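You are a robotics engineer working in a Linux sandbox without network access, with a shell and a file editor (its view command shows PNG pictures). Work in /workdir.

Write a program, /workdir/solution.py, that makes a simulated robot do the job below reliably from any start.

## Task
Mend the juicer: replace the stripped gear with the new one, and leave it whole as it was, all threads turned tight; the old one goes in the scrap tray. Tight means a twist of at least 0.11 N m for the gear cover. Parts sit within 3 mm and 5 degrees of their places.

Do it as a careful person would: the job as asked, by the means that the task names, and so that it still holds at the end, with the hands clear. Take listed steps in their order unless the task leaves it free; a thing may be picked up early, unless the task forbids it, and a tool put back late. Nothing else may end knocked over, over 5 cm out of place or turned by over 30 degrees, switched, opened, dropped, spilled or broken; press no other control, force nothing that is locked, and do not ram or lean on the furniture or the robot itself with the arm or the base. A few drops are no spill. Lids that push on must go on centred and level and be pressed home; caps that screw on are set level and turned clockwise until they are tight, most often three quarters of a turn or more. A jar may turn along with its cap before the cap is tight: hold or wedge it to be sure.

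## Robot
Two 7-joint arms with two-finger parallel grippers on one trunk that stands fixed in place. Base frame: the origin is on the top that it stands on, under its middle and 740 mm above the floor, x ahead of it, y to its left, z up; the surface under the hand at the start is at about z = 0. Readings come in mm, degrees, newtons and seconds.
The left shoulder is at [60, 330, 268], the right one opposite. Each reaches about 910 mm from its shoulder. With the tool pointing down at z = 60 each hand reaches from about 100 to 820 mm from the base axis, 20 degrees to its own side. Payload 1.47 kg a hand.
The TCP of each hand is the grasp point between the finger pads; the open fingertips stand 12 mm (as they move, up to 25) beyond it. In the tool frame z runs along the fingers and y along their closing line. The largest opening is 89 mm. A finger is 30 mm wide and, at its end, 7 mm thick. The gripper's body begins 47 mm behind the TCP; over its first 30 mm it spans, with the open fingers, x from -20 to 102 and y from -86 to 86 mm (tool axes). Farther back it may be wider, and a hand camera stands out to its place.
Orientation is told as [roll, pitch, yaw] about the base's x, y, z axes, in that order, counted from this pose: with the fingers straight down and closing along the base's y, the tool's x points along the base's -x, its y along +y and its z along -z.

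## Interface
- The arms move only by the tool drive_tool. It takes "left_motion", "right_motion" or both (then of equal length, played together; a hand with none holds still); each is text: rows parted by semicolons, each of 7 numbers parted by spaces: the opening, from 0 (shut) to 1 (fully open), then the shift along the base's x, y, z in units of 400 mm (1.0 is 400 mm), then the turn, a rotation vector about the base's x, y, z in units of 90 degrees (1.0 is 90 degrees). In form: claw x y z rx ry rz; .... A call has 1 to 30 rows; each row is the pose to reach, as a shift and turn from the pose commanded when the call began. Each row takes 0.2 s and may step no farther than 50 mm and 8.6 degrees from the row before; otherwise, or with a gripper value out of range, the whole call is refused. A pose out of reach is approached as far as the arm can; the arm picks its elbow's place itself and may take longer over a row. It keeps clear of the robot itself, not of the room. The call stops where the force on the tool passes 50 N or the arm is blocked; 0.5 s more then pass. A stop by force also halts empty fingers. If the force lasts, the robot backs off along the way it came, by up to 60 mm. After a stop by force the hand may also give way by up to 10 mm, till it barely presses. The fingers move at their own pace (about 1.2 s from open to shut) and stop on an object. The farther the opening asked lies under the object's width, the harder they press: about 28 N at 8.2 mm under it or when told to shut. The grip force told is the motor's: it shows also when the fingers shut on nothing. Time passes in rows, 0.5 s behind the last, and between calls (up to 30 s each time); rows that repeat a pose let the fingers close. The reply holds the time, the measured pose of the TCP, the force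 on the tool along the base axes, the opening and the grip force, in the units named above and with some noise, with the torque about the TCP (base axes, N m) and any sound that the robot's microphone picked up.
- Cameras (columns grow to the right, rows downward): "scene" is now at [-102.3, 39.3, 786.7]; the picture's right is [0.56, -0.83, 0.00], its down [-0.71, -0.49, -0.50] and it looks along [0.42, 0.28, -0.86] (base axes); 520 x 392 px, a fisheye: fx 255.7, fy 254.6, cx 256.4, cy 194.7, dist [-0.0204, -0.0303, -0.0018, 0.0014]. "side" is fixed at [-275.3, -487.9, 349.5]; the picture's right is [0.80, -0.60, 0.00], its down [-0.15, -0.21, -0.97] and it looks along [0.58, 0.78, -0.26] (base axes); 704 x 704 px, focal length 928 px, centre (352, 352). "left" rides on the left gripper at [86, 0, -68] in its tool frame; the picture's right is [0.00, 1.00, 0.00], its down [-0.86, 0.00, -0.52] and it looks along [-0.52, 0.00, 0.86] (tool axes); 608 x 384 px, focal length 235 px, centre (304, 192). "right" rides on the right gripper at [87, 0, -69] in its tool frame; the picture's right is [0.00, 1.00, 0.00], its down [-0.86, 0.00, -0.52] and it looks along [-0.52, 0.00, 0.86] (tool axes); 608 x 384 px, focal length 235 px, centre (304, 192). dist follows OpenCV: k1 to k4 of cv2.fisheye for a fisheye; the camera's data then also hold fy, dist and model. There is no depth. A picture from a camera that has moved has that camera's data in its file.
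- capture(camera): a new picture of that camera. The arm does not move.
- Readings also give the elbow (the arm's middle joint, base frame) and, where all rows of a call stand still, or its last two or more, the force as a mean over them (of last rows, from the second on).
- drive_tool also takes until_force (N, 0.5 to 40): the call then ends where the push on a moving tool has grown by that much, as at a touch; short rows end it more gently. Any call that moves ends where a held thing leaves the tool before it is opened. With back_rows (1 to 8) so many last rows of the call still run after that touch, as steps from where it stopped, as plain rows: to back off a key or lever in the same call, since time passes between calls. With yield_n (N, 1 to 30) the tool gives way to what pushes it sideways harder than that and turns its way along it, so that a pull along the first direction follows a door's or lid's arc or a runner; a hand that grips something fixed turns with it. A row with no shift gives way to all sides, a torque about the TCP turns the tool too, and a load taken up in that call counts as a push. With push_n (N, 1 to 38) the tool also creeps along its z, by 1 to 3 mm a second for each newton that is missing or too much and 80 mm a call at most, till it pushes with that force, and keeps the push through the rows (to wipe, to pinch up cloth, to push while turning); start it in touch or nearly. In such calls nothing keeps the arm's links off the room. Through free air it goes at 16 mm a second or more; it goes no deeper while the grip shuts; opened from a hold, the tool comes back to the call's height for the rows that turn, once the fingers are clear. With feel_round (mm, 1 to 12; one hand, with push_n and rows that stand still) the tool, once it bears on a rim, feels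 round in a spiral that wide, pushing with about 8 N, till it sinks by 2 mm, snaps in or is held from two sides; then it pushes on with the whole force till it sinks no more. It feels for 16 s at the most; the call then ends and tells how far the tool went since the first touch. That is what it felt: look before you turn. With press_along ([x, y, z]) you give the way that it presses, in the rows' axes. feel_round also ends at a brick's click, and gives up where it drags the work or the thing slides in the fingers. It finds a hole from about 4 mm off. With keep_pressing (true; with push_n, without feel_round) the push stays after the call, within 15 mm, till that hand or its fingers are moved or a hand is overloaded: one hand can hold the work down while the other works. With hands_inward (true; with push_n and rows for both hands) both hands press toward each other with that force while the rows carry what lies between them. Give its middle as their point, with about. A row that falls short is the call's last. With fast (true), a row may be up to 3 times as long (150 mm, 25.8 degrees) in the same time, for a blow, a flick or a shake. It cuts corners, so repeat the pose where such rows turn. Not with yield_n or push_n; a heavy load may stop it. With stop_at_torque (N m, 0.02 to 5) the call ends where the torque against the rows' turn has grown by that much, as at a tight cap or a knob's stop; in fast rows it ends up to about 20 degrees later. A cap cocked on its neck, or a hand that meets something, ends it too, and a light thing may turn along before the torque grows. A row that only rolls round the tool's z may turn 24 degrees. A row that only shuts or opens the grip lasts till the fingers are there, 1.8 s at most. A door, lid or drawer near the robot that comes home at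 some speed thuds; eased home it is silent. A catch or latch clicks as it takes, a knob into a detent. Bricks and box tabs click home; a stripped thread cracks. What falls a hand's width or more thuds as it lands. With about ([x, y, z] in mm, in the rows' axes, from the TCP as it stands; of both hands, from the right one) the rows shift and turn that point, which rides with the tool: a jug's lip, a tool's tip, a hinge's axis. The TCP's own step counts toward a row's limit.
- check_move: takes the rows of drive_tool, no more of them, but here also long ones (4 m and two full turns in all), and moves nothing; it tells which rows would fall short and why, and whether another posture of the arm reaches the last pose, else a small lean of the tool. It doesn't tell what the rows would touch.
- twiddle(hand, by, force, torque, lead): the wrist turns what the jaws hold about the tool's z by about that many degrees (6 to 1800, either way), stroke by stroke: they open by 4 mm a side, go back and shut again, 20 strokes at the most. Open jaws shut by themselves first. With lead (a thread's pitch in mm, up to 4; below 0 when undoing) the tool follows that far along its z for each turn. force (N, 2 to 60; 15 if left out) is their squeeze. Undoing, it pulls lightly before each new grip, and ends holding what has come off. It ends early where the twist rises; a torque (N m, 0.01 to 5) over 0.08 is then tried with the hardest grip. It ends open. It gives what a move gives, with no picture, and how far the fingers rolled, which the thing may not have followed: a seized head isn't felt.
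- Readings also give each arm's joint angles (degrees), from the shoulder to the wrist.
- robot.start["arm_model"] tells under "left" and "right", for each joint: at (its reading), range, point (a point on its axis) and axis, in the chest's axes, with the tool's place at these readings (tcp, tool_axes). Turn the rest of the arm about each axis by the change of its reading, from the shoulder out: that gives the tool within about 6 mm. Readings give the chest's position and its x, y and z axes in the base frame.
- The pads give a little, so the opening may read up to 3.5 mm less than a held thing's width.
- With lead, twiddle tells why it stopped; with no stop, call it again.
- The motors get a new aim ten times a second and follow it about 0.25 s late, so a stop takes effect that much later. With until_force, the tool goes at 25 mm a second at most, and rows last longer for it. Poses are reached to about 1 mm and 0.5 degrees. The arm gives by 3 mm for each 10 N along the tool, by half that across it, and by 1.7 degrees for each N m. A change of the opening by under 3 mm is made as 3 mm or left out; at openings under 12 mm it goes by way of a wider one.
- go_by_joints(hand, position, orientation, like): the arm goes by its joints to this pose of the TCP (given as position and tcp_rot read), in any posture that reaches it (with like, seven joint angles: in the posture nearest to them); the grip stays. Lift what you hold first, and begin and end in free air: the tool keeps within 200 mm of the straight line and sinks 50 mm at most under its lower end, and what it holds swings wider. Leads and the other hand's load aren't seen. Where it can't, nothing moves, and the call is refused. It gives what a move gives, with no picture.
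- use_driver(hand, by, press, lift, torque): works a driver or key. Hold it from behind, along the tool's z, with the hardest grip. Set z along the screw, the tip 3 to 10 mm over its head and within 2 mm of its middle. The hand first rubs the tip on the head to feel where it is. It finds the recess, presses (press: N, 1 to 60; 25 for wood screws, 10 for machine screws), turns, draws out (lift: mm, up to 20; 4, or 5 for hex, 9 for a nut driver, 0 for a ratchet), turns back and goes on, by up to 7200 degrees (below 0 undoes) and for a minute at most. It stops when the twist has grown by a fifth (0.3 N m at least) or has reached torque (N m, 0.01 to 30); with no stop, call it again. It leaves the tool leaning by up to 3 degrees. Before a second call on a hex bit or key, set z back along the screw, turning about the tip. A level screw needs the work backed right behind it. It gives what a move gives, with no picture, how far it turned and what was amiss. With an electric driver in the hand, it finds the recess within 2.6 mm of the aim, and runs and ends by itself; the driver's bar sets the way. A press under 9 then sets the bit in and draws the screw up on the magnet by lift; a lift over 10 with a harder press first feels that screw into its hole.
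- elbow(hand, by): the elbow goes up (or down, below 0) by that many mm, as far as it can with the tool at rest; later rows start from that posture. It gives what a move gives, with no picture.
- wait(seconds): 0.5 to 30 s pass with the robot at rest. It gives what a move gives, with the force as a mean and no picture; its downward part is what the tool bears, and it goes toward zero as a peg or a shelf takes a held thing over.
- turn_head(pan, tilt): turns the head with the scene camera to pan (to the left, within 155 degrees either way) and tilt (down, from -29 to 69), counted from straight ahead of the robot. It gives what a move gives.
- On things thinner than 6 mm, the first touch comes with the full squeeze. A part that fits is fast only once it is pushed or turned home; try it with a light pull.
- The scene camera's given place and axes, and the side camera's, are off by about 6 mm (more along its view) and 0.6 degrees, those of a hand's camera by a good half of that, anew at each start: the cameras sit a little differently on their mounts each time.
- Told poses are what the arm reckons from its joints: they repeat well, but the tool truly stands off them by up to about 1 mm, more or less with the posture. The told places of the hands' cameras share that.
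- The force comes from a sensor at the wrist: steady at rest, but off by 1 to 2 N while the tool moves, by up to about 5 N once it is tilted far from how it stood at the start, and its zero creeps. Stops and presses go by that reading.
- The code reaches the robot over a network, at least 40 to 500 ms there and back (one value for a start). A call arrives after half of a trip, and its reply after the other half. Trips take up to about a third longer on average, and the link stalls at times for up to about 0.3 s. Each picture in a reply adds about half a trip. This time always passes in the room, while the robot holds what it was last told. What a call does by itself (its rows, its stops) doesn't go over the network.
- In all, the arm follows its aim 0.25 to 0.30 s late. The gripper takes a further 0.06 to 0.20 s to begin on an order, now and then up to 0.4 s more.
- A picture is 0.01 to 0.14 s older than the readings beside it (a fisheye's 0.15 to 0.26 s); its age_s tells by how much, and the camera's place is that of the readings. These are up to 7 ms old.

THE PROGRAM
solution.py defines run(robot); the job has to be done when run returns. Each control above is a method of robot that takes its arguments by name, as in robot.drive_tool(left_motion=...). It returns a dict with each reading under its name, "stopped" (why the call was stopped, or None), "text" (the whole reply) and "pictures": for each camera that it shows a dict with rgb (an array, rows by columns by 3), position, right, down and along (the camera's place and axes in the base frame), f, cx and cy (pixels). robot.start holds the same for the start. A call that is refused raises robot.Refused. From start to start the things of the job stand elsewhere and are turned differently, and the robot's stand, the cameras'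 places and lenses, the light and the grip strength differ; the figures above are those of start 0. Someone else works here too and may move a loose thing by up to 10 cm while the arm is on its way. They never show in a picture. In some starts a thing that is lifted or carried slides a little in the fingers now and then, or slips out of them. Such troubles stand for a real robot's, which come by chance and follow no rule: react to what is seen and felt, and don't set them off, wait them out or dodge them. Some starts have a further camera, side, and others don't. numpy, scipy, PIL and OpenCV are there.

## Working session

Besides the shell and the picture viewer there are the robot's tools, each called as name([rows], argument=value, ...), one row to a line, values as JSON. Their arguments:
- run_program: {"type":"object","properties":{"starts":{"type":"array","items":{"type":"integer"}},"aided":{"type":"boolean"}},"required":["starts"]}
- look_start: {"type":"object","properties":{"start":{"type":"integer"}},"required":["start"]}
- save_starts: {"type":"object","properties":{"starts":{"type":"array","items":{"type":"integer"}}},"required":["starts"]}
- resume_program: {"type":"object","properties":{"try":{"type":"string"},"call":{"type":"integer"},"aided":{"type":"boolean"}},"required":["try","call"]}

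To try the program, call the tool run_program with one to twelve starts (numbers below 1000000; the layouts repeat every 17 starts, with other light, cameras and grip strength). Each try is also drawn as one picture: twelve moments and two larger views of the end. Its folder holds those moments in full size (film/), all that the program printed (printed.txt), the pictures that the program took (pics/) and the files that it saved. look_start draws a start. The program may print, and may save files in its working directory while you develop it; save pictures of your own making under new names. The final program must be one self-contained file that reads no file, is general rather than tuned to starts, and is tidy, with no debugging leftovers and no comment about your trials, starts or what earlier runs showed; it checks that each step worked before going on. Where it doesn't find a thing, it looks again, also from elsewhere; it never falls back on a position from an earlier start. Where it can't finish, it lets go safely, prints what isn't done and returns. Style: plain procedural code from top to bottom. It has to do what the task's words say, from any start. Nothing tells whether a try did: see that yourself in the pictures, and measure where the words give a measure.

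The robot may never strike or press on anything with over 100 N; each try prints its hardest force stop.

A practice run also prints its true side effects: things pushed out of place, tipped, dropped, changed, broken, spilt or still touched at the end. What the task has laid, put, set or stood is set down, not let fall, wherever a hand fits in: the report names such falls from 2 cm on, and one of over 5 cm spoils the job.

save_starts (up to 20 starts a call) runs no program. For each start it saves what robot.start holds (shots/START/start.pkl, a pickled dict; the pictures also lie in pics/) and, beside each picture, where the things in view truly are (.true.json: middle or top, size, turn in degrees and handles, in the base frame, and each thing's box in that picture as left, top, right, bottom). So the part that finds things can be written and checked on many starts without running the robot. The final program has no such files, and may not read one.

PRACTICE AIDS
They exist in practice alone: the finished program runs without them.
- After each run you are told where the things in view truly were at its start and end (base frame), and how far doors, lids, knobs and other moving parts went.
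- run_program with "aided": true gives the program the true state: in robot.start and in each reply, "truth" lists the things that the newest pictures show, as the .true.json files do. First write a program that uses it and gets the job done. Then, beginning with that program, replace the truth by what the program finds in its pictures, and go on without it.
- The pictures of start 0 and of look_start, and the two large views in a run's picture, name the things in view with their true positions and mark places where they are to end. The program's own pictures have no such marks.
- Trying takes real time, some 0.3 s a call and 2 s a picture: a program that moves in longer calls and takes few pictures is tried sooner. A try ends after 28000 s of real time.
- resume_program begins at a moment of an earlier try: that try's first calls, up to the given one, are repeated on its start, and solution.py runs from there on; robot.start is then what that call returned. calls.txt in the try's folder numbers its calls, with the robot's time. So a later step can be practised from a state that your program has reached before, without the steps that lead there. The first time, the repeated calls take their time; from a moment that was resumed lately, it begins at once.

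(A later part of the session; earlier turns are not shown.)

```bash
cd /workdir && ls && wc -l src/*.py && cat src/00_head.py src/10_motion.py
```

```text
build.sh
dev
pics
runs
shots
solution.py
src
start0
   91 src/00_head.py
  157 src/10_motion.py
  202 src/20_vision.py
  296 src/30_room.py
  271 src/40_finding.py
  570 src/50_job.py
 1587 total
"""Mends the juicer: takes it apart, swaps the stripped gear for the new one and builds it up again.

Lengths are in mm, angles in degrees, places in the robot's base frame. A part's place is that of its
foot: the middle of its underside.
"""
import cv2
import numpy as np
from scipy import ndimage
from scipy.optimize import least_squares
from scipy.spatial.transform import Rotation

# seat: height of the foot on the juicer; slack: how far over it a touch still counts as home.
# grip: height of the TCP over the foot. opening and width: the fingers before and after they shut.
# patch: colour, radius and height of the part seen from above. shape: contours as (sign, rings); each is
# the outline of its rings (radius, height), lighter (1) or darker (-1) than what lies around, or either (0).
PARTS = {
    'base': dict(radius=68, height=81, seat=0, opening=22, patch=('grey', 64, 45),
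                 shape=[(1, [(67.6, 3), (68, 12), (65, 45), (59.5, 62), (54.5, 67)]), (-1, [(52.1, 66.6)])]),
    'old gear': dict(radius=17, height=19, seat=62, grip=31, opening=22, width=13.3, patch=('yellow', 16, 8)),
    'new gear': dict(radius=17, height=19, seat=62, slack=9, grip=31, opening=22, width=13.3,
                     patch=('white', 16, 8)),
    'drive gear': dict(radius=27, height=104, seat=70, slack=6, grip=62, opening=36, width=12, patch=('dark', 26, 6),
                       shape=[(0, [(27.3, 2), (27.3, 7)]), (-1, [(5.6, 14), (5.6, 98), (3, 104)])]),
    'cover': dict(radius=59, height=49, seat=62, slack=10, grip=53, opening=54, width=38.7, patch=('grey', 59, 20),
                  shape=[(0, [(59.1, 25.8)]), (-1, [(6.8, 49)])]),
    'jug': dict(radius=62, height=72, seat=89, slack=24, grip=45, opening=36, width=10.8, patch=('orange', 61, 66),
                shape=[(0, [(61.5, 52), (61.4, 71.8)]), (-1, [(57.2, 70.8)])]),
    'cone': dict(radius=27, height=52, seat=139, slack=10, grip=28, opening=70, width=54, patch=('grey', 27, 18),
                 shape=[(0, [(27.4, 1), (27.1, 16), (23.7, 28), (16.6, 40), (7.8, 49), (1, 52)])]),
    'tray': dict(radius=72, height=25, patch=('red', 55, 14)),
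}
SMALL_GEARS = ('old gear', 'new gear')
ASSEMBLY = ('new gear', 'drive gear', 'cover', 'jug', 'cone')
BORE_HEIGHT = 18.6          # of a small gear's top
PIN_RADIUS = 34.0           # from the juicer's axis to the small gear's pin, over which the jug's handle belongs
PINION_ANGLE = 36.7         # round the juicer's axis from that pin to the motor's pinion
HANDLE_LINE = ((72, 41), (77, 41), (82, 40), (87, 38), (91, 35), (94, 30), (95, 24))
HANDLE_GRIP = 86.0          # from the jug's axis to where its handle is held
SPOUT = 64.0                # from the jug's axis to the middle of its spout, opposite the handle
COVER_GRIP = 128.5          # lowest TCP at the cover's knob that keeps the palm off the shaft
THREAD_LEAD = 3.0
THREAD_TURN = 540.0
THREAD_PUSH = 3.0           # N
TIGHT = 0.11                # N m
GIVE = 0.25                 # mm by which the hand yields to each newton that pushes it sideways
TRAY_FLOOR = 4.0
SLIDE = 20.0                # how far a part may sink in the fingers and still be held

FULL_OPENING = 88.8
SHOULDER = {'left': np.array([60.0, 330.0, 0.0]), 'right': np.array([60.0, -330.0, 0.0])}
INWARD = {'left': -1, 'right': 1}
LOOKOUTS = ((35, 420, 0), (5, 400, -45), (60, 450, 45), (-25, 400, 0))      # the arm's swing and reach, the head's pan
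LEVELS = (0, 30, 55, 85, 120, 165, 220, 280)
CELL = 5.0
FOLDED = 320.0              # with the hand nearer to its shoulder, the elbow swings out behind, where a wall may be
LEAN = -25.0                # the tool's pitch for things that an upright hand does not reach
PITCH_PACE = 4.0

NOW = {}        # the robot, its newest readings and the hand at work
AIM = {}        # for each hand: the commanded place, orientation, pitch, unwound yaw and opening
MOUNT = {}      # for each camera: its offset and turn on its mount
ROOM = {}       # what is known of the free space over the table
PLACES = {}     # for each thing: where its foot was last seen or put
BUILT = []      # the parts that sit on the juicer, from the base up
HELD = {}       # the part in the hand and its foot in tool axes
JOB = {}        # how far the work has come


class Trouble(Exception):
    """A step did not work."""


def wrap(angle):
    return (angle + 180) % 360 - 180


def heading(angle):
    return np.array([np.cos(np.radians(angle)), np.sin(np.radians(angle)), 0.0])


def bearing(start, end):
    offset = np.asarray(end) - start
    return np.degrees(np.arctan2(offset[..., 1], offset[..., 0]))


def apart(one, other):
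    return np.linalg.norm((np.asarray(one) - other)[..., :2], axis=-1)


def at_height(place, z):
    return np.array([place[0], place[1], z], float)
# ---------------------------------------------------------------- arms

def order(control, **arguments):
    """Calls a control of the robot and keeps its readings."""
    try:
        reply = getattr(NOW['robot'], control)(**arguments)
    except NOW['robot'].Refused as refusal:
        raise Trouble('the robot refused a move: %s' % refusal)
    NOW.update({key: value for key, value in reply.items() if key.startswith(('left_', 'right_', 'head'))})
    return reply


def orientation(roll, pitch, yaw):
    return Rotation.from_euler('xyz', [roll, pitch, yaw], degrees=True).as_matrix() @ np.diag([-1.0, 1.0, -1.0])


def tool_pose(hand):
    return np.array(NOW[hand + '_position'], float), orientation(*NOW[hand + '_tcp_rot'])


def fingertip(opening):
    """How far the fingertips stand beyond the TCP."""
    return np.sqrt(55 ** 2 - (opening / 2 - 9) ** 2) - 30


def trust_readings(hand, share=1.0):
    """Moves the hand's commanded pose, as this program reckons it, toward the measured one."""
    aim = AIM[hand]
    place, turn = tool_pose(hand)
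    slip = Rotation.from_matrix(turn @ aim['turn'].T).as_rotvec()
    aim['place'] = aim['place'] + share * (place - aim['place'])
    aim['turn'] = Rotation.from_rotvec(share * slip).as_matrix() @ aim['turn']
    aim['yaw'] += share * wrap(NOW[hand + '_tcp_rot'][2] - aim['yaw'])


def wrist_angle(hand, place, yaw):
    """About where the last joint stands with the tool at this place and yaw."""
    swing = wrap(bearing(SHOULDER[hand], place) - bearing(SHOULDER[hand], AIM[hand]['place']))
    return wrap(INWARD[hand] * NOW[hand + '_joint angles'][6] + swing - yaw + AIM[hand]['yaw'])


def unwound(hand, place, yaw):
    """The same yaw, counted so that the wrist gets there within its range."""
    swing = wrap(bearing(SHOULDER[hand], place) - bearing(SHOULDER[hand], AIM[hand]['place']))
    return AIM[hand]['yaw'] + INWARD[hand] * NOW[hand + '_joint angles'][6] + swing - wrist_angle(hand, place, yaw)


def steps_through(hand, stops, pace, turn_pace):
    """Cuts the way through these (place, yaw) into steps of at most that many mm and degrees."""
    place, yaw = AIM[hand]['place'], AIM[hand]['yaw']
    steps = []
    for next_place, next_yaw in stops:
        count = int(np.ceil(max(np.linalg.norm(next_place - place) / pace, abs(next_yaw - yaw) / turn_pace) - 0.01))
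        steps += [(place + (next_place - place) * i / count, yaw + (next_yaw - yaw) * i / count)
                  for i in range(1, count + 1)]
        place, yaw = next_place, next_yaw
    return steps or [(place, yaw)]


def present_pitch(hand):
    return np.degrees(np.arcsin(np.clip(AIM[hand]['turn'][2, 0], -1, 1)))


def motion_rows(hand, steps, opening):
    aim = AIM[hand]
    rows, pitch = [], present_pitch(hand)
    for place, yaw in steps:
        pitch += np.clip(aim['pitch'] - pitch, -PITCH_PACE, PITCH_PACE)
        turn = Rotation.from_matrix(orientation(0, pitch, yaw) @ aim['turn'].T).as_rotvec(degrees=True)
        numbers = np.r_[min(opening / FULL_OPENING, 1), (place - aim['place']) / 400, turn / 90]
        rows.append(' '.join('%.5f' % number for number in numbers))
    return {hand + '_motion': '; '.join(rows)}


def drive(stops, opening=None, pace=35.0, turn_pace=7.5, settle=1, **options):
    """Moves the working hand through these (place, yaw). Gives why it stopped short, or None."""
    hand = NOW['hand']
    aim = AIM[hand]
    aim['opening'] = aim['opening'] if opening is None else opening
    steps = steps_through(hand, stops, pace, turn_pace)
    steps += steps[-1:] * max(settle, int(abs(aim['pitch'] - present_pitch(hand)) / PITCH_PACE) + 1 - len(steps))
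    while steps:
        count = min(len(steps), 30)
        while abs(steps[count - 1][1] - aim['yaw']) > 175:
            count -= 1
        reply = order('drive_tool', **motion_rows(hand, steps[:count], aim['opening']), **options)
        (place, yaw), steps = steps[count - 1], steps[count:]
        (reached, turned), turn = tool_pose(hand), orientation(0, aim['pitch'], yaw)
        short = 'out of reach' in reply['text'] and (
            np.linalg.norm(reached - place) > 3 or np.linalg.norm(turned - turn) > 0.075)
        if reply['stopped'] and 'until_force' in options:
            aim.update(place=at_height(place, reached[2]), turn=turn, yaw=yaw)
            if apart(reached, place) > 3:
                trust_readings(hand)
        elif reply['stopped'] or short or 'feel_round' in options:
            trust_readings(hand)
        else:
            aim.update(place=at_height(place, reached[2]) if 'push_n' in options else place, turn=turn, yaw=yaw)
            trust_readings(hand, 0.25)
        if reply['stopped'] or short:
            return reply['stopped'] or 'out of reach'
    return None


def set_height(z, **options):
    aim = AIM[NOW['hand']]
    return drive([(at_height(aim['place'], z), aim['yaw'])], **options)


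def feel_down(z, pace=2.5, force=3.0):
    """Lowers the hand to z, or till it touches something. Gives why it stopped, or None."""
    return set_height(z, pace=pace, until_force=force, settle=0)


def set_fingers(opening):
    set_height(AIM[NOW['hand']]['place'][2], opening=opening)
    return NOW[NOW['hand'] + '_width']


def set_pitch(pitch):
    """Leans the tool about the line along which its fingers close; below 0 the camera sinks."""
    aim = AIM[NOW['hand']]
    aim['pitch'] = pitch
    if set_height(aim['place'][2]):
        raise Trouble('the hand cannot lean here')


def hand_height():
    return NOW[NOW['hand'] + '_position'][2]


def first_refused(stops, opening):
    """The number of the first of these stops that the arm would not get to, or None."""
    hand = NOW['hand']
    steps = steps_through(hand, stops, 1e4, 80)
    aim = AIM[hand]
    rows = ['%.4f %.5f %.5f %.5f 0 0 %.5f' % (min(opening / FULL_OPENING, 1), *(place - aim['place']) / 400,
                                              (yaw - aim['yaw']) / 90) for place, yaw in steps]
    text = order('check_move', **{hand + '_motion': '; '.join(rows)})['text']
    if 'fall short' not in text:
        return None
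    row = int(text.split('row ')[1].replace(',', ' ').split()[0])
    return next((i for i in range(len(stops)) if len(steps_through(hand, stops[:i + 1], 1e4, 80)) >= row), 0)


def go_to_posture(hand, joints):
    """Brings an arm into a posture by its joints."""
    model = NOW['arm_model'][hand]
    place, turn = np.array(model['tcp'], float), np.array(model['tool_axes'], float).T
    for i in reversed(range(7)):
        axis = np.array(model['axis'][i]) / np.linalg.norm(model['axis'][i])
        swing = Rotation.from_rotvec(axis * (joints[i] - model['at'][i]), degrees=True).as_matrix()
        place, turn = model['point'][i] + swing @ (place - model['point'][i]), swing @ turn
    angles = Rotation.from_matrix(turn @ orientation(0, 0, 0)).as_euler('xyz', degrees=True)
    order('go_by_joints', hand=hand, position=(place + NOW['chest position']).tolist(),
          orientation=angles.tolist(), like=[float(angle) for angle in joints])
    trust_readings(hand)
```

```bash
cd /workdir && cat src/50_job.py
```

```text
# ---------------------------------------------------------------- picking up and setting down

def over_handle():
    """Brings the hand over the jug's handle, in line with it. Gives the pose for the grip."""
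    hand, opening = NOW['hand'], PARTS['jug']['opening']
    lean_to(0.0)
    for _ in range(3):
        foot, handle, over = PLACES['jug'], JOB['handle'], look_height('jug')
        place = at_height(foot + HANDLE_GRIP * heading(handle), grip_height('jug'))
        _, yaw = reach_pose([(place, handle), (place, handle + 180)], over, opening, pile_of('jug'), np.array([0, 15]))
        offsets = (-36, 0) if abs(wrap(yaw - handle)) < 90 else (76, 50, 25)
        view = look_from(at_height(place, over), yaw, offsets, opening)
        seen = recognise(view, 'jug', foot)
        direction = None if seen is None else handle_direction(view, seen)
        if direction is None:
            break
        note_place('jug', seen)
        JOB['handle'] = direction
        if abs(wrap(direction - handle)) < 8 and apart(seen, foot) < 20:
            return (at_height(seen + HANDLE_GRIP * heading(direction), place[2]),
                    AIM[hand]['yaw'] + wrap(direction - handle))
    del JOB['handle']
    raise Trouble('the handle of the jug is not where it was')


def note_pin(view, gear):
    """Notes where the open base stands and, if the gear sits on the pin, which way that lies from its axis."""
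    base = recognise(view, 'base', at_height(PLACES[gear] - PIN_RADIUS * heading(JOB['pin']), 0))
    if base is None:
        raise Trouble('the open base is not made out')
    PLACES['base'] = base
    if abs(apart(base, PLACES[gear]) - PIN_RADIUS) < 2.5:
        JOB['pin'] = bearing(base, PLACES[gear])
    else:
        BUILT.remove(gear)


def grip(name):
    """Finds a part, comes down round it and shuts the fingers on it."""
    hand, opening = NOW['hand'], PARTS[name]['opening']
    if name == 'jug':
        place, yaw = over_handle()
    else:
        view = examine(name)
        place, yaw = at_height(PLACES[name], grip_height(name)), AIM[hand]['yaw']
        if name == 'old gear' and name in BUILT:
            note_pin(view, name)
    over = AIM[hand]['place'][2]
    above = min(top_of(pile_of(name)) + fingertip(opening) + 6, over)
    drive([(at_height(place, over), yaw), (at_height(place, above), yaw)], opening)
    stopped = feel_down(place[2] - 3, 2.0, 2.5) if name in SMALL_GEARS else feel_down(place[2], 5.0, 4.0)
    if stopped == 'out of reach':
        note_beyond_reach(place, yaw)
    if bool(stopped) != (name in SMALL_GEARS) or hand_height() > place[2] + 3.5:
        raise Trouble('the fingers did not come down round the ' + name)
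    shut_on(name)


def holding(name):
    return abs(NOW[NOW['hand'] + '_width'] - PARTS[name]['width']) < 3.5


def shut_on(name):
    hand = NOW['hand']
    unloaded = {'no load': np.array(NOW[hand + '_force']), 'no twist': NOW[hand + '_moment'][2]}
    set_fingers(0)
    if not holding(name):
        raise Trouble('the fingers did not shut on the ' + name)
    place, turn = tool_pose(hand)
    HELD.update(unloaded, name=name, foot=(PLACES[name] - place) @ turn * [1, 0, 1])


def check_hold():
    if not holding(HELD['name']):
        raise Trouble('the %s left the fingers' % HELD['name'])


def lift():
    """Draws the held part straight up, off whatever it sits on."""
    name, foot = HELD['name'], held_foot()
    if name in BUILT:
        BUILT.remove(name)
    clear = top_of(BUILT) if apart(foot, PLACES['base']) < 70 else 0
    if foot[2] < clear + 10:
        stopped = set_height(hand_height() + clear + 18 - foot[2], pace=5.0, until_force=9.0, settle=0)
        check_hold()
        if stopped and held_foot()[2] < clear + 10:
            raise Trouble('the %s does not come up: %s' % (name, stopped))


def let_go(foot_z):
    """Opens the fingers round the part where it stands, and draws them up off it."""
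    name = HELD['name']
    PLACES[name] = at_height(held_foot(), foot_z)
    if name == 'jug':
        JOB['handle'] = bearing(PLACES[name], AIM[NOW['hand']]['place'])
    set_fingers(PARTS[name]['opening'])
    HELD.clear()
    set_height(look_height(name), pace=20.0)


def set_down(place, yaw, floor):
    """Carries the held part to a pose at which it stands on a level floor, and leaves it there."""
    name = HELD['name']
    travel(place + [0, 0, 22], yaw)
    check_hold()
    touched = feel_down(place[2] - 8)
    check_hold()
    if not touched or hand_height() > place[2] + 16 and not HELD.get('hangs low'):
        HELD['hangs low'] = True
        ROOM['top'][apart(ROOM['grid'], held_foot()) < PARTS[name]['radius']] = LEVELS[2]
        ROOM.pop('gaps', None)
        raise Trouble('the %s did not come to stand' % name)
    let_go(floor)


def put_aside():
    options, costs = free_spots(HELD['name'])
    set_down(*reach_pose(options, options[0][0][2] + 60, hand_opening(), (), costs), 0.0)


def put_in_tray():
    """Carries the held gear to the tray, makes sure of where that stands and sets the gear down in its middle."""
    liked = AIM[NOW['hand']]['yaw']
    yaws = liked + np.arange(0, 360, 15)
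    for _ in range(3):
        floor = at_height(PLACES['tray'], TRAY_FLOOR)
        place, yaw = reach_pose([(hand_place(floor, yaw), yaw) for yaw in yaws], 170, hand_opening(), ['tray'],
                                turning_cost(yaws, liked))
        found = sightings(look_from(at_height(place, 170), yaw, (25, 0)), 'tray', 0, floor, 160)
        check_hold()
        PLACES['tray'] = found[0][1] if found and found[0][0] > 0.57 else search('tray', 0, [look('scene')])
        if apart(PLACES['tray'], floor) < 30:
            set_down(hand_place(at_height(PLACES['tray'], TRAY_FLOOR), yaw), yaw, TRAY_FLOOR)
            return
    raise Trouble('the tray does not stay in its place')


# ---------------------------------------------------------------- the cover's thread

def stroke_range():
    """The yaws between which the hand can turn over the cover: the best stretch, about half a turn at the most."""
    hand, opening = NOW['hand'], PARTS['cover']['opening']
    place, yaw = AIM[hand]['place'], AIM[hand]['yaw']
    ends = []
    for way in (-1, 1):
        turns = way * np.arange(15, 200, 15)
        turns = turns[abs(wrist_angle(hand, place, yaw) - turns) < 168]
        refused = first_refused([(place, yaw)] + [(place, yaw + turn) for turn in turns], opening)
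        turns = np.r_[0, turns][:None if refused is None else max(refused - 1, 1)]
        gaps = hand_clearance(np.tile(place, (len(turns), 1)), yaw + turns, opening, BUILT)
        narrow = np.flatnonzero(gaps < min(8, gaps[0] - 2))
        ends.append(turns[narrow[0] - 1] if len(narrow) else turns[-1])
    middle = np.clip(wrist_angle(hand, place, yaw), ends[0], ends[1])
    start = max(ends[0], min(middle - 97.5, ends[1] - 195))
    end = min(ends[1], start + 195)
    if end - start < 30:
        raise Trouble('there is no room to turn the cover')
    return yaw + start, yaw + end


def cover_height():
    """Where the cover's foot stands on its thread."""
    return PARTS['cover']['seat'] + THREAD_LEAD * np.clip(JOB['undone'], 0, THREAD_TURN) / 360


def regrip_cover(yaw, undoing=False):
    """Opens the fingers, turns the hand to this yaw and shuts them on the cover's knob again, centred and deep."""
    hand = NOW['hand']
    note_place('cover', at_height(held_foot(), cover_height()))
    set_fingers(PARTS['cover']['opening'])
    HELD.clear()
    height = COVER_GRIP + (0 if undoing else 0.5 + 0.4 * (cover_height() - PARTS['cover']['seat']))
    set_height(height, settle=0)
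    if drive([(AIM[hand]['place'], yaw)], turn_pace=22.0):
        raise Trouble('the hand cannot turn over the cover')
    share, foot = fit_part(look(), PARTS['cover']['shape'], PLACES['cover'], 6.0, 2.0)
    if share < 0.5:
        raise Trouble('the cover is not under the hand')
    note_place('cover', foot)
    drive([(at_height(foot, height), yaw)])
    shut_on('cover')


def twist_felt():
    return NOW[NOW['hand'] + '_moment'][2] - HELD['no twist']


def turn_cover(by, **options):
    """Turns the gripped cover; above 0 undoes it. Gives why it stopped short, or None.

    A light push follows the thread and keeps the juicer on its feet. The hand yields to sideways loads,
    which would make the juicer creep over the table.
    """
    hand, count = NOW['hand'], int(np.ceil(abs(by) / 24))
    for _ in range(count):
        yaw, load = AIM[hand]['yaw'], np.clip(NOW[hand + '_force'] - HELD['no load'], -5, 5)
        place = AIM[hand]['place'] + at_height(GIVE * load, 0)
        stopped = drive([(place, yaw + by / count)], push_n=THREAD_PUSH, **options)
        JOB['undone'] += AIM[hand]['yaw'] - yaw
        check_hold()
        if stopped or by < 0 and twist_felt() > 0.08:
            return stopped or 'the twist has grown'
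    return None


def unscrew():
    """Turns the gripped cover back, stroke by stroke, till a light pull takes it off."""
    hand = NOW['hand']
    start, end = stroke_range()
    while JOB['undone'] < THREAD_TURN + 400:
        if JOB['undone'] >= THREAD_TURN:
            height = AIM[hand]['place'][2]
            if not set_height(height + 7, pace=1.0, until_force=THREAD_PUSH + 6) and NOW[hand + '_force'][2] > -3:
                set_height(height + 18, pace=4.0, until_force=6.0)
                drive([(AIM[hand]['place'], unwound(hand, AIM[hand]['place'], ROOM['yaws']['base']))], turn_pace=15.0)
                return
            set_height(height)
        turn = max(THREAD_TURN + 25 - JOB['undone'], 30)
        if end - AIM[hand]['yaw'] < min(turn, 0.8 * (end - start)):
            regrip_cover(start, undoing=True)
        stopped = turn_cover(min(end - AIM[hand]['yaw'], turn), stop_at_torque=0.8)
        if stopped:
            raise Trouble('the cover does not turn: ' + stopped)
    raise Trouble('the cover does not come off')


def screw_tight():
    """Turns the gripped cover down its thread, at last in small steps with the twist read at rest, till it is tight."""
    hand = NOW['hand']
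    start, end = stroke_range()
    regrip_cover(end)
    twists, stiff = [], False
    while JOB['undone'] > -400:
        room = AIM[hand]['yaw'] - start
        if room < (3 if twists else 20):
            regrip_cover(end)
        elif JOB['undone'] > 75 and not stiff:
            stiff = turn_cover(-min(room, JOB['undone'] - 60), stop_at_torque=0.2)
        else:
            turn_cover(-2.5 if stiff or twists else -6.0, settle=2)
            twist = twist_felt()
            stiff = twist > 0.04
            twists += [twist] if twist > TIGHT else []
            if sum(each > TIGHT + 0.04 for each in twists) > 2 or len(twists) > 7:
                if JOB['undone'] > 150:
                    raise Trouble('the cover jams on its thread')
                JOB['undone'], JOB['twist'] = 0.0, sorted(twists)[-2]
                return
    raise Trouble('the cover does not get tight')


# ---------------------------------------------------------------- building up

def widest_on_top():
    """The uppermost wide part of the juicer: the one by which it is found."""
    return next(name for name in ('jug', 'cover', 'base') if name in BUILT)


def seat_of(name):
    """Where a part's foot belongs."""
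    axis = PLACES[widest_on_top()]
    if name in SMALL_GEARS:
        axis = axis + PIN_RADIUS * heading(JOB['pin'])
    return at_height(axis, cover_height() if name == 'cover' else PARTS[name]['seat'])


def look_at_seat(yaw, over):
    """With a part in the hand, makes sure of where the juicer stands and how it is turned."""
    top = widest_on_top()
    for _ in range(3):
        foot = PLACES[top]
        view = look_from(at_height(foot, max(over, look_height(top))), yaw, (60, 40, 20, 0))
        check_hold()
        seen = recognise(view, top, foot)
        if seen is None:
            break
        note_place(top, seen)
        if apart(seen, foot) < 15:
            pin = pin_direction(view, seen) if top == 'base' else None
            if pin is not None and abs(wrap(pin - JOB['pin'])) > (4 if 'drive gear' in BUILT else 2):
                JOB['pin'] = pin
            return
    raise Trouble('the juicer is not where it was')


def bring_to_seat():
    """Carries the held part to the juicer and lowers it home over its pin or shaft.

    The cover is on its neck, a few mm over its thread, when the palm touches the top of the shaft.
    """
    hand, name = NOW['hand'], HELD['name']
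    over = top_of(BUILT) + 12 + SLIDE + HELD['foot'][2]
    liked = JOB['pin'] + (0 if HELD['foot'][0] > 0 else 180) if name == 'jug' else ROOM['yaws']['base']
    yaws = liked + np.arange(0, 1 if name == 'jug' else 360, 15)
    _, yaw = reach_pose([(hand_place(seat_of(name), yaw), yaw) for yaw in yaws], over, hand_opening(), BUILT,
                        turning_cost(yaws, liked))
    if name != 'jug':
        look_at_seat(yaw, over)
    place = hand_place(seat_of(name), yaw)
    travel(at_height(place, over), yaw)
    check_hold()
    home = place[2] + PARTS[name]['slack']
    touched = feel_down(place[2] - 6)
    for remedy in ('push', 'feel', 'push', 'feel'):
        check_hold()
        if not touched or not home < hand_height() < place[2] + 22:
            break
        if remedy == 'push':
            set_height(hand_height(), push_n=8.0, settle=5)
        else:
            set_height(hand_height(), feel_round=3.0, push_n=6.0)
        set_height(hand_height() + 1.5)
        touched = NOW[hand + '_force'][2] > 3 or feel_down(place[2] - 6)
    check_hold()
    if not touched or hand_height() > home:
        raise Trouble('the %s does not go home' % name)
    PLACES[name] = seat_of(name)
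    BUILT.append(name)
    note_place(name, at_height(held_foot(), PLACES[name][2]))


def fitted(name):
    """Whether a part is on the juicer as it has to be in the end."""
    if name == 'cover':
        return name in BUILT and JOB['undone'] == 0 and JOB['twist'] >= TIGHT
    if name == 'jug':
        return name in BUILT and 'handle' in JOB and abs(wrap(JOB['handle'] - JOB['pin'])) < 3.5
    return name in BUILT


# ---------------------------------------------------------------- mishaps

def check_part(name):
    """Looks at a part from close by and notes whether it sits on the juicer or lies in the tray."""
    view = examine(name)
    if name == 'old gear':
        JOB['scrapped'] = colour_share(view, 'red', PLACES[name] + ring(22, 0)) > 0.6
    if name in SMALL_GEARS and name in BUILT:
        note_pin(view, name)
    if name == 'jug':
        direction = handle_direction(view, PLACES[name])
        if 'handle' not in JOB or direction is not None and abs(wrap(direction - JOB['handle'])) > 10:
            find_handle()
        elif direction is not None:
            JOB['handle'] = direction


def find_again(name):
    """Looks for a part that is not where it was thought to be: on the juicer, in the tray or on the table."""
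    hand, near = NOW['hand'], PLACES[name]
    if name in BUILT and not missed_at(name, near):
        return
    heights = [0.0] + ([seat_of(name)[2]] if apart(near, PLACES['base']) < 130 else [])
    set_height(min(330, highest_reach(hand, AIM[hand]['place'])))
    foot = recognise(look(), name, near, 220, heights)
    if foot is None:
        foot = search(name, 0, [look('scene')])
    if name in BUILT and foot[2] < 40:
        BUILT.remove(name)
    elif name not in BUILT and foot[2] > 40 and apart(foot, seat_of(name)) < 5:
        PLACES[name] = foot
        BUILT.append(name)
    note_place(name, foot)
    if name == 'jug':
        JOB.pop('handle', None)


def free_the_hand():
    """Sets down what the hand still holds, or opens it where the part is fast, and draws it up."""
    hand = NOW['hand']
    if HELD and holding(HELD['name']):
        name = HELD['name']
        if name == 'cover' and name in BUILT:
            let_go(cover_height())
        else:
            lift()
            put_aside()
        return
    opening = PARTS[HELD['name']]['opening'] if HELD else max(AIM[hand]['opening'], NOW[hand + '_width'] + 8)
    if HELD:
        PLACES[HELD['name']] = at_height(held_foot(), 0)
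    HELD.clear()
    set_fingers(opening)
    set_height(max(hand_height(), min(260, highest_reach(hand, AIM[hand]['place']))), pace=20.0)


def recover(name):
    """After a mishap with a part: frees the hand, and finds the part and the juicer again."""
    free_the_hand()
    find_again(name)
    check_part(name)
    if name not in BUILT and NOW['hand'] == JOB['main hand']:
        examine(widest_on_top())


# ---------------------------------------------------------------- the job

def awkwardness(hand, place):
    reach = apart(place, SHOULDER[hand])
    return max(FOLDED - reach, 0) + 4 * max(reach - 645, 0) + abs(reach - 520) / 50


def can_fetch(hand, name):
    farthest = 690 if name in ('tray', 'jug') else 770
    return 180 < apart(PLACES[name], SHOULDER[hand]) < farthest and not blocked_at(hand, PLACES[name])


def find_juicer(views):
    """Finds the juicer, picks the hand for the job, parks the other one and measures the juicer from close by."""
    juicer = search('jug', PARTS['jug']['seat'], views)
    for name in BUILT:
        PLACES[name] = at_height(juicer, PARTS[name]['seat'])
    ROOM['known'] = [(juicer, 85)]
    ROOM.pop('gaps', None)
    main = min(SHOULDER, key=lambda hand: awkwardness(hand, juicer))
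    if 'main hand' not in JOB:
        NOW['hand'] = main
        park(other_hand())
    elif main != NOW['hand']:
        change_hands()
    JOB['main hand'] = main
    views[:] = [look('scene')]
    calibrate('jug')
    for name in BUILT:
        PLACES[name] = at_height(PLACES['jug'], PARTS[name]['seat'])
    views.append(find_handle())
    JOB['pin'] = JOB['handle']
    PLACES['old gear'] = seat_of('old gear')


def find_loose(name, views):
    PLACES[name] = search(name, 0, views)
    ROOM['known'].append((PLACES[name], PARTS[name]['radius'] + 12))
    ROOM.pop('gaps', None)


def insist(step, *arguments):
    """Does a step that may safely be repeated, up to three times over."""
    for _ in range(2):
        try:
            return step(*arguments)
        except Trouble:
            pass
    return step(*arguments)


def survey():
    """Finds the juicer, the new gear and the tray."""
    views = [make_view(NOW['pictures'][camera], camera) for camera in ('scene', 'left', 'right')]
    for view in views:
        carve(view)
    NOW['hand'] = min(SHOULDER, key=lambda hand: abs(AIM[hand]['place'][1]))
    insist(find_juicer, views)
    for name in ('new gear', 'tray'):
        insist(find_loose, name, views)


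def next_move():
    """The part to handle next and where it has to go; None when the job is done."""
    if 'new gear' not in BUILT and not can_fetch(JOB['main hand'], 'new gear'):
        return 'new gear', 'table'
    if 'old gear' in BUILT[:-1]:
        return BUILT[-1], 'table'
    if not JOB['scrapped']:
        return 'old gear', 'tray'
    return next(((name, 'base') for name in ASSEMBLY if not fitted(name)), None)


def pick_hand(name, goal):
    """Sets that hand to work which can fetch the part and, if possible, bring it to its goal with ease."""
    costs = {hand: 35.0 * (hand != JOB['main hand']) for hand in SHOULDER if can_fetch(hand, name)}
    if not costs:
        raise Trouble('neither hand reaches the ' + name)
    if goal == 'tray':
        for hand in costs:
            costs[hand] += awkwardness(hand, PLACES[name]) + awkwardness(hand, PLACES[goal])
            costs[hand] += 0 if can_fetch(hand, goal) else 2000
    if NOW['hand'] != min(costs, key=costs.get):
        change_hands()
    if not MOUNT[NOW['hand']].any():
        calibrate(name)


def move(name, goal):
    """Brings a part to the table, the tray or the base, and checks that it is there."""
    pick_hand(name, goal)
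    grip(name)
    on_thread = name == 'cover' and name in BUILT
    if on_thread and (goal == 'table' or JOB['undone'] > 150):
        unscrew()
        on_thread = False
    if not on_thread:
        lift()
        upright = not AIM[NOW['hand']]['pitch']
        if upright and goal == 'base' and NOW['hand'] == JOB['main hand']:
            bring_to_seat()
        elif upright and goal == 'tray' and can_fetch(NOW['hand'], 'tray'):
            put_in_tray()
        else:
            put_aside()
    if name == 'cover' and HELD:
        JOB['undone'] = min(JOB['undone'], THREAD_TURN)
        screw_tight()
    if HELD:
        let_go(PARTS[name]['seat'])
    check_part(name)


def mend():
    """Works part by part. After a mishap, the part in question is found again before the work goes on."""
    survey()
    name, lost, mishaps = None, False, 0
    for _ in range(40):
        try:
            if lost:
                recover(name)
            if not next_move():
                return
            lost, (name, goal) = False, next_move()
            move(name, goal)
        except Trouble:
            lost, mishaps = True, mishaps + 1
            if mishaps > 12:
                raise
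    raise Trouble('the parts do not stay in their places')


def leave():
    """Leaves the work with an empty hand, drawn up. A part with no way to a free spot is lowered where it is."""
    try:
        insist(free_the_hand)
    except Trouble:
        if HELD:
            feel_down(HELD['foot'][2] - 10)
            let_go(held_foot()[2])


def report():
    missing = [name for name in ASSEMBLY if not fitted(name)]
    if not JOB['scrapped']:
        print('Not done: the stripped gear is not in the scrap tray.')
    if missing:
        print('Not done: not fitted or not tight: %s.' % ', '.join(missing))
    if JOB['scrapped'] and not missing:
        print('Done. The gear cover took a twist of %.2f N m.' % JOB['twist'])


def run(robot):
    for table in (NOW, AIM, ROOM, PLACES, HELD, JOB):
        table.clear()
    NOW.update(robot.start, robot=robot)
    MOUNT.update({camera: np.zeros(6) for camera in ('scene', 'left', 'right')})
    for hand in SHOULDER:
        place, turn = tool_pose(hand)
        AIM[hand] = dict(place=place, turn=turn, pitch=0.0, yaw=NOW[hand + '_tcp_rot'][2], opening=FULL_OPENING)
        AIM[hand].update({'beyond reach': [], 'blocked': []})
    grid = plane((250, 0), 800, CELL, 0)
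    ROOM.update(grid=grid, top=np.full(grid.shape[:2], float(LEVELS[-1])), known=[], yaws={}, misses=[],
                lookouts=0)
    BUILT[:] = ['base', 'old gear', 'drive gear', 'cover', 'jug', 'cone']
    JOB.update(undone=0.0, twist=0.0, scrapped=False)
    for step in (mend, leave):
        try:
            step()
        except Trouble as trouble:
            print('Stopped because %s.' % trouble)
    report()
```

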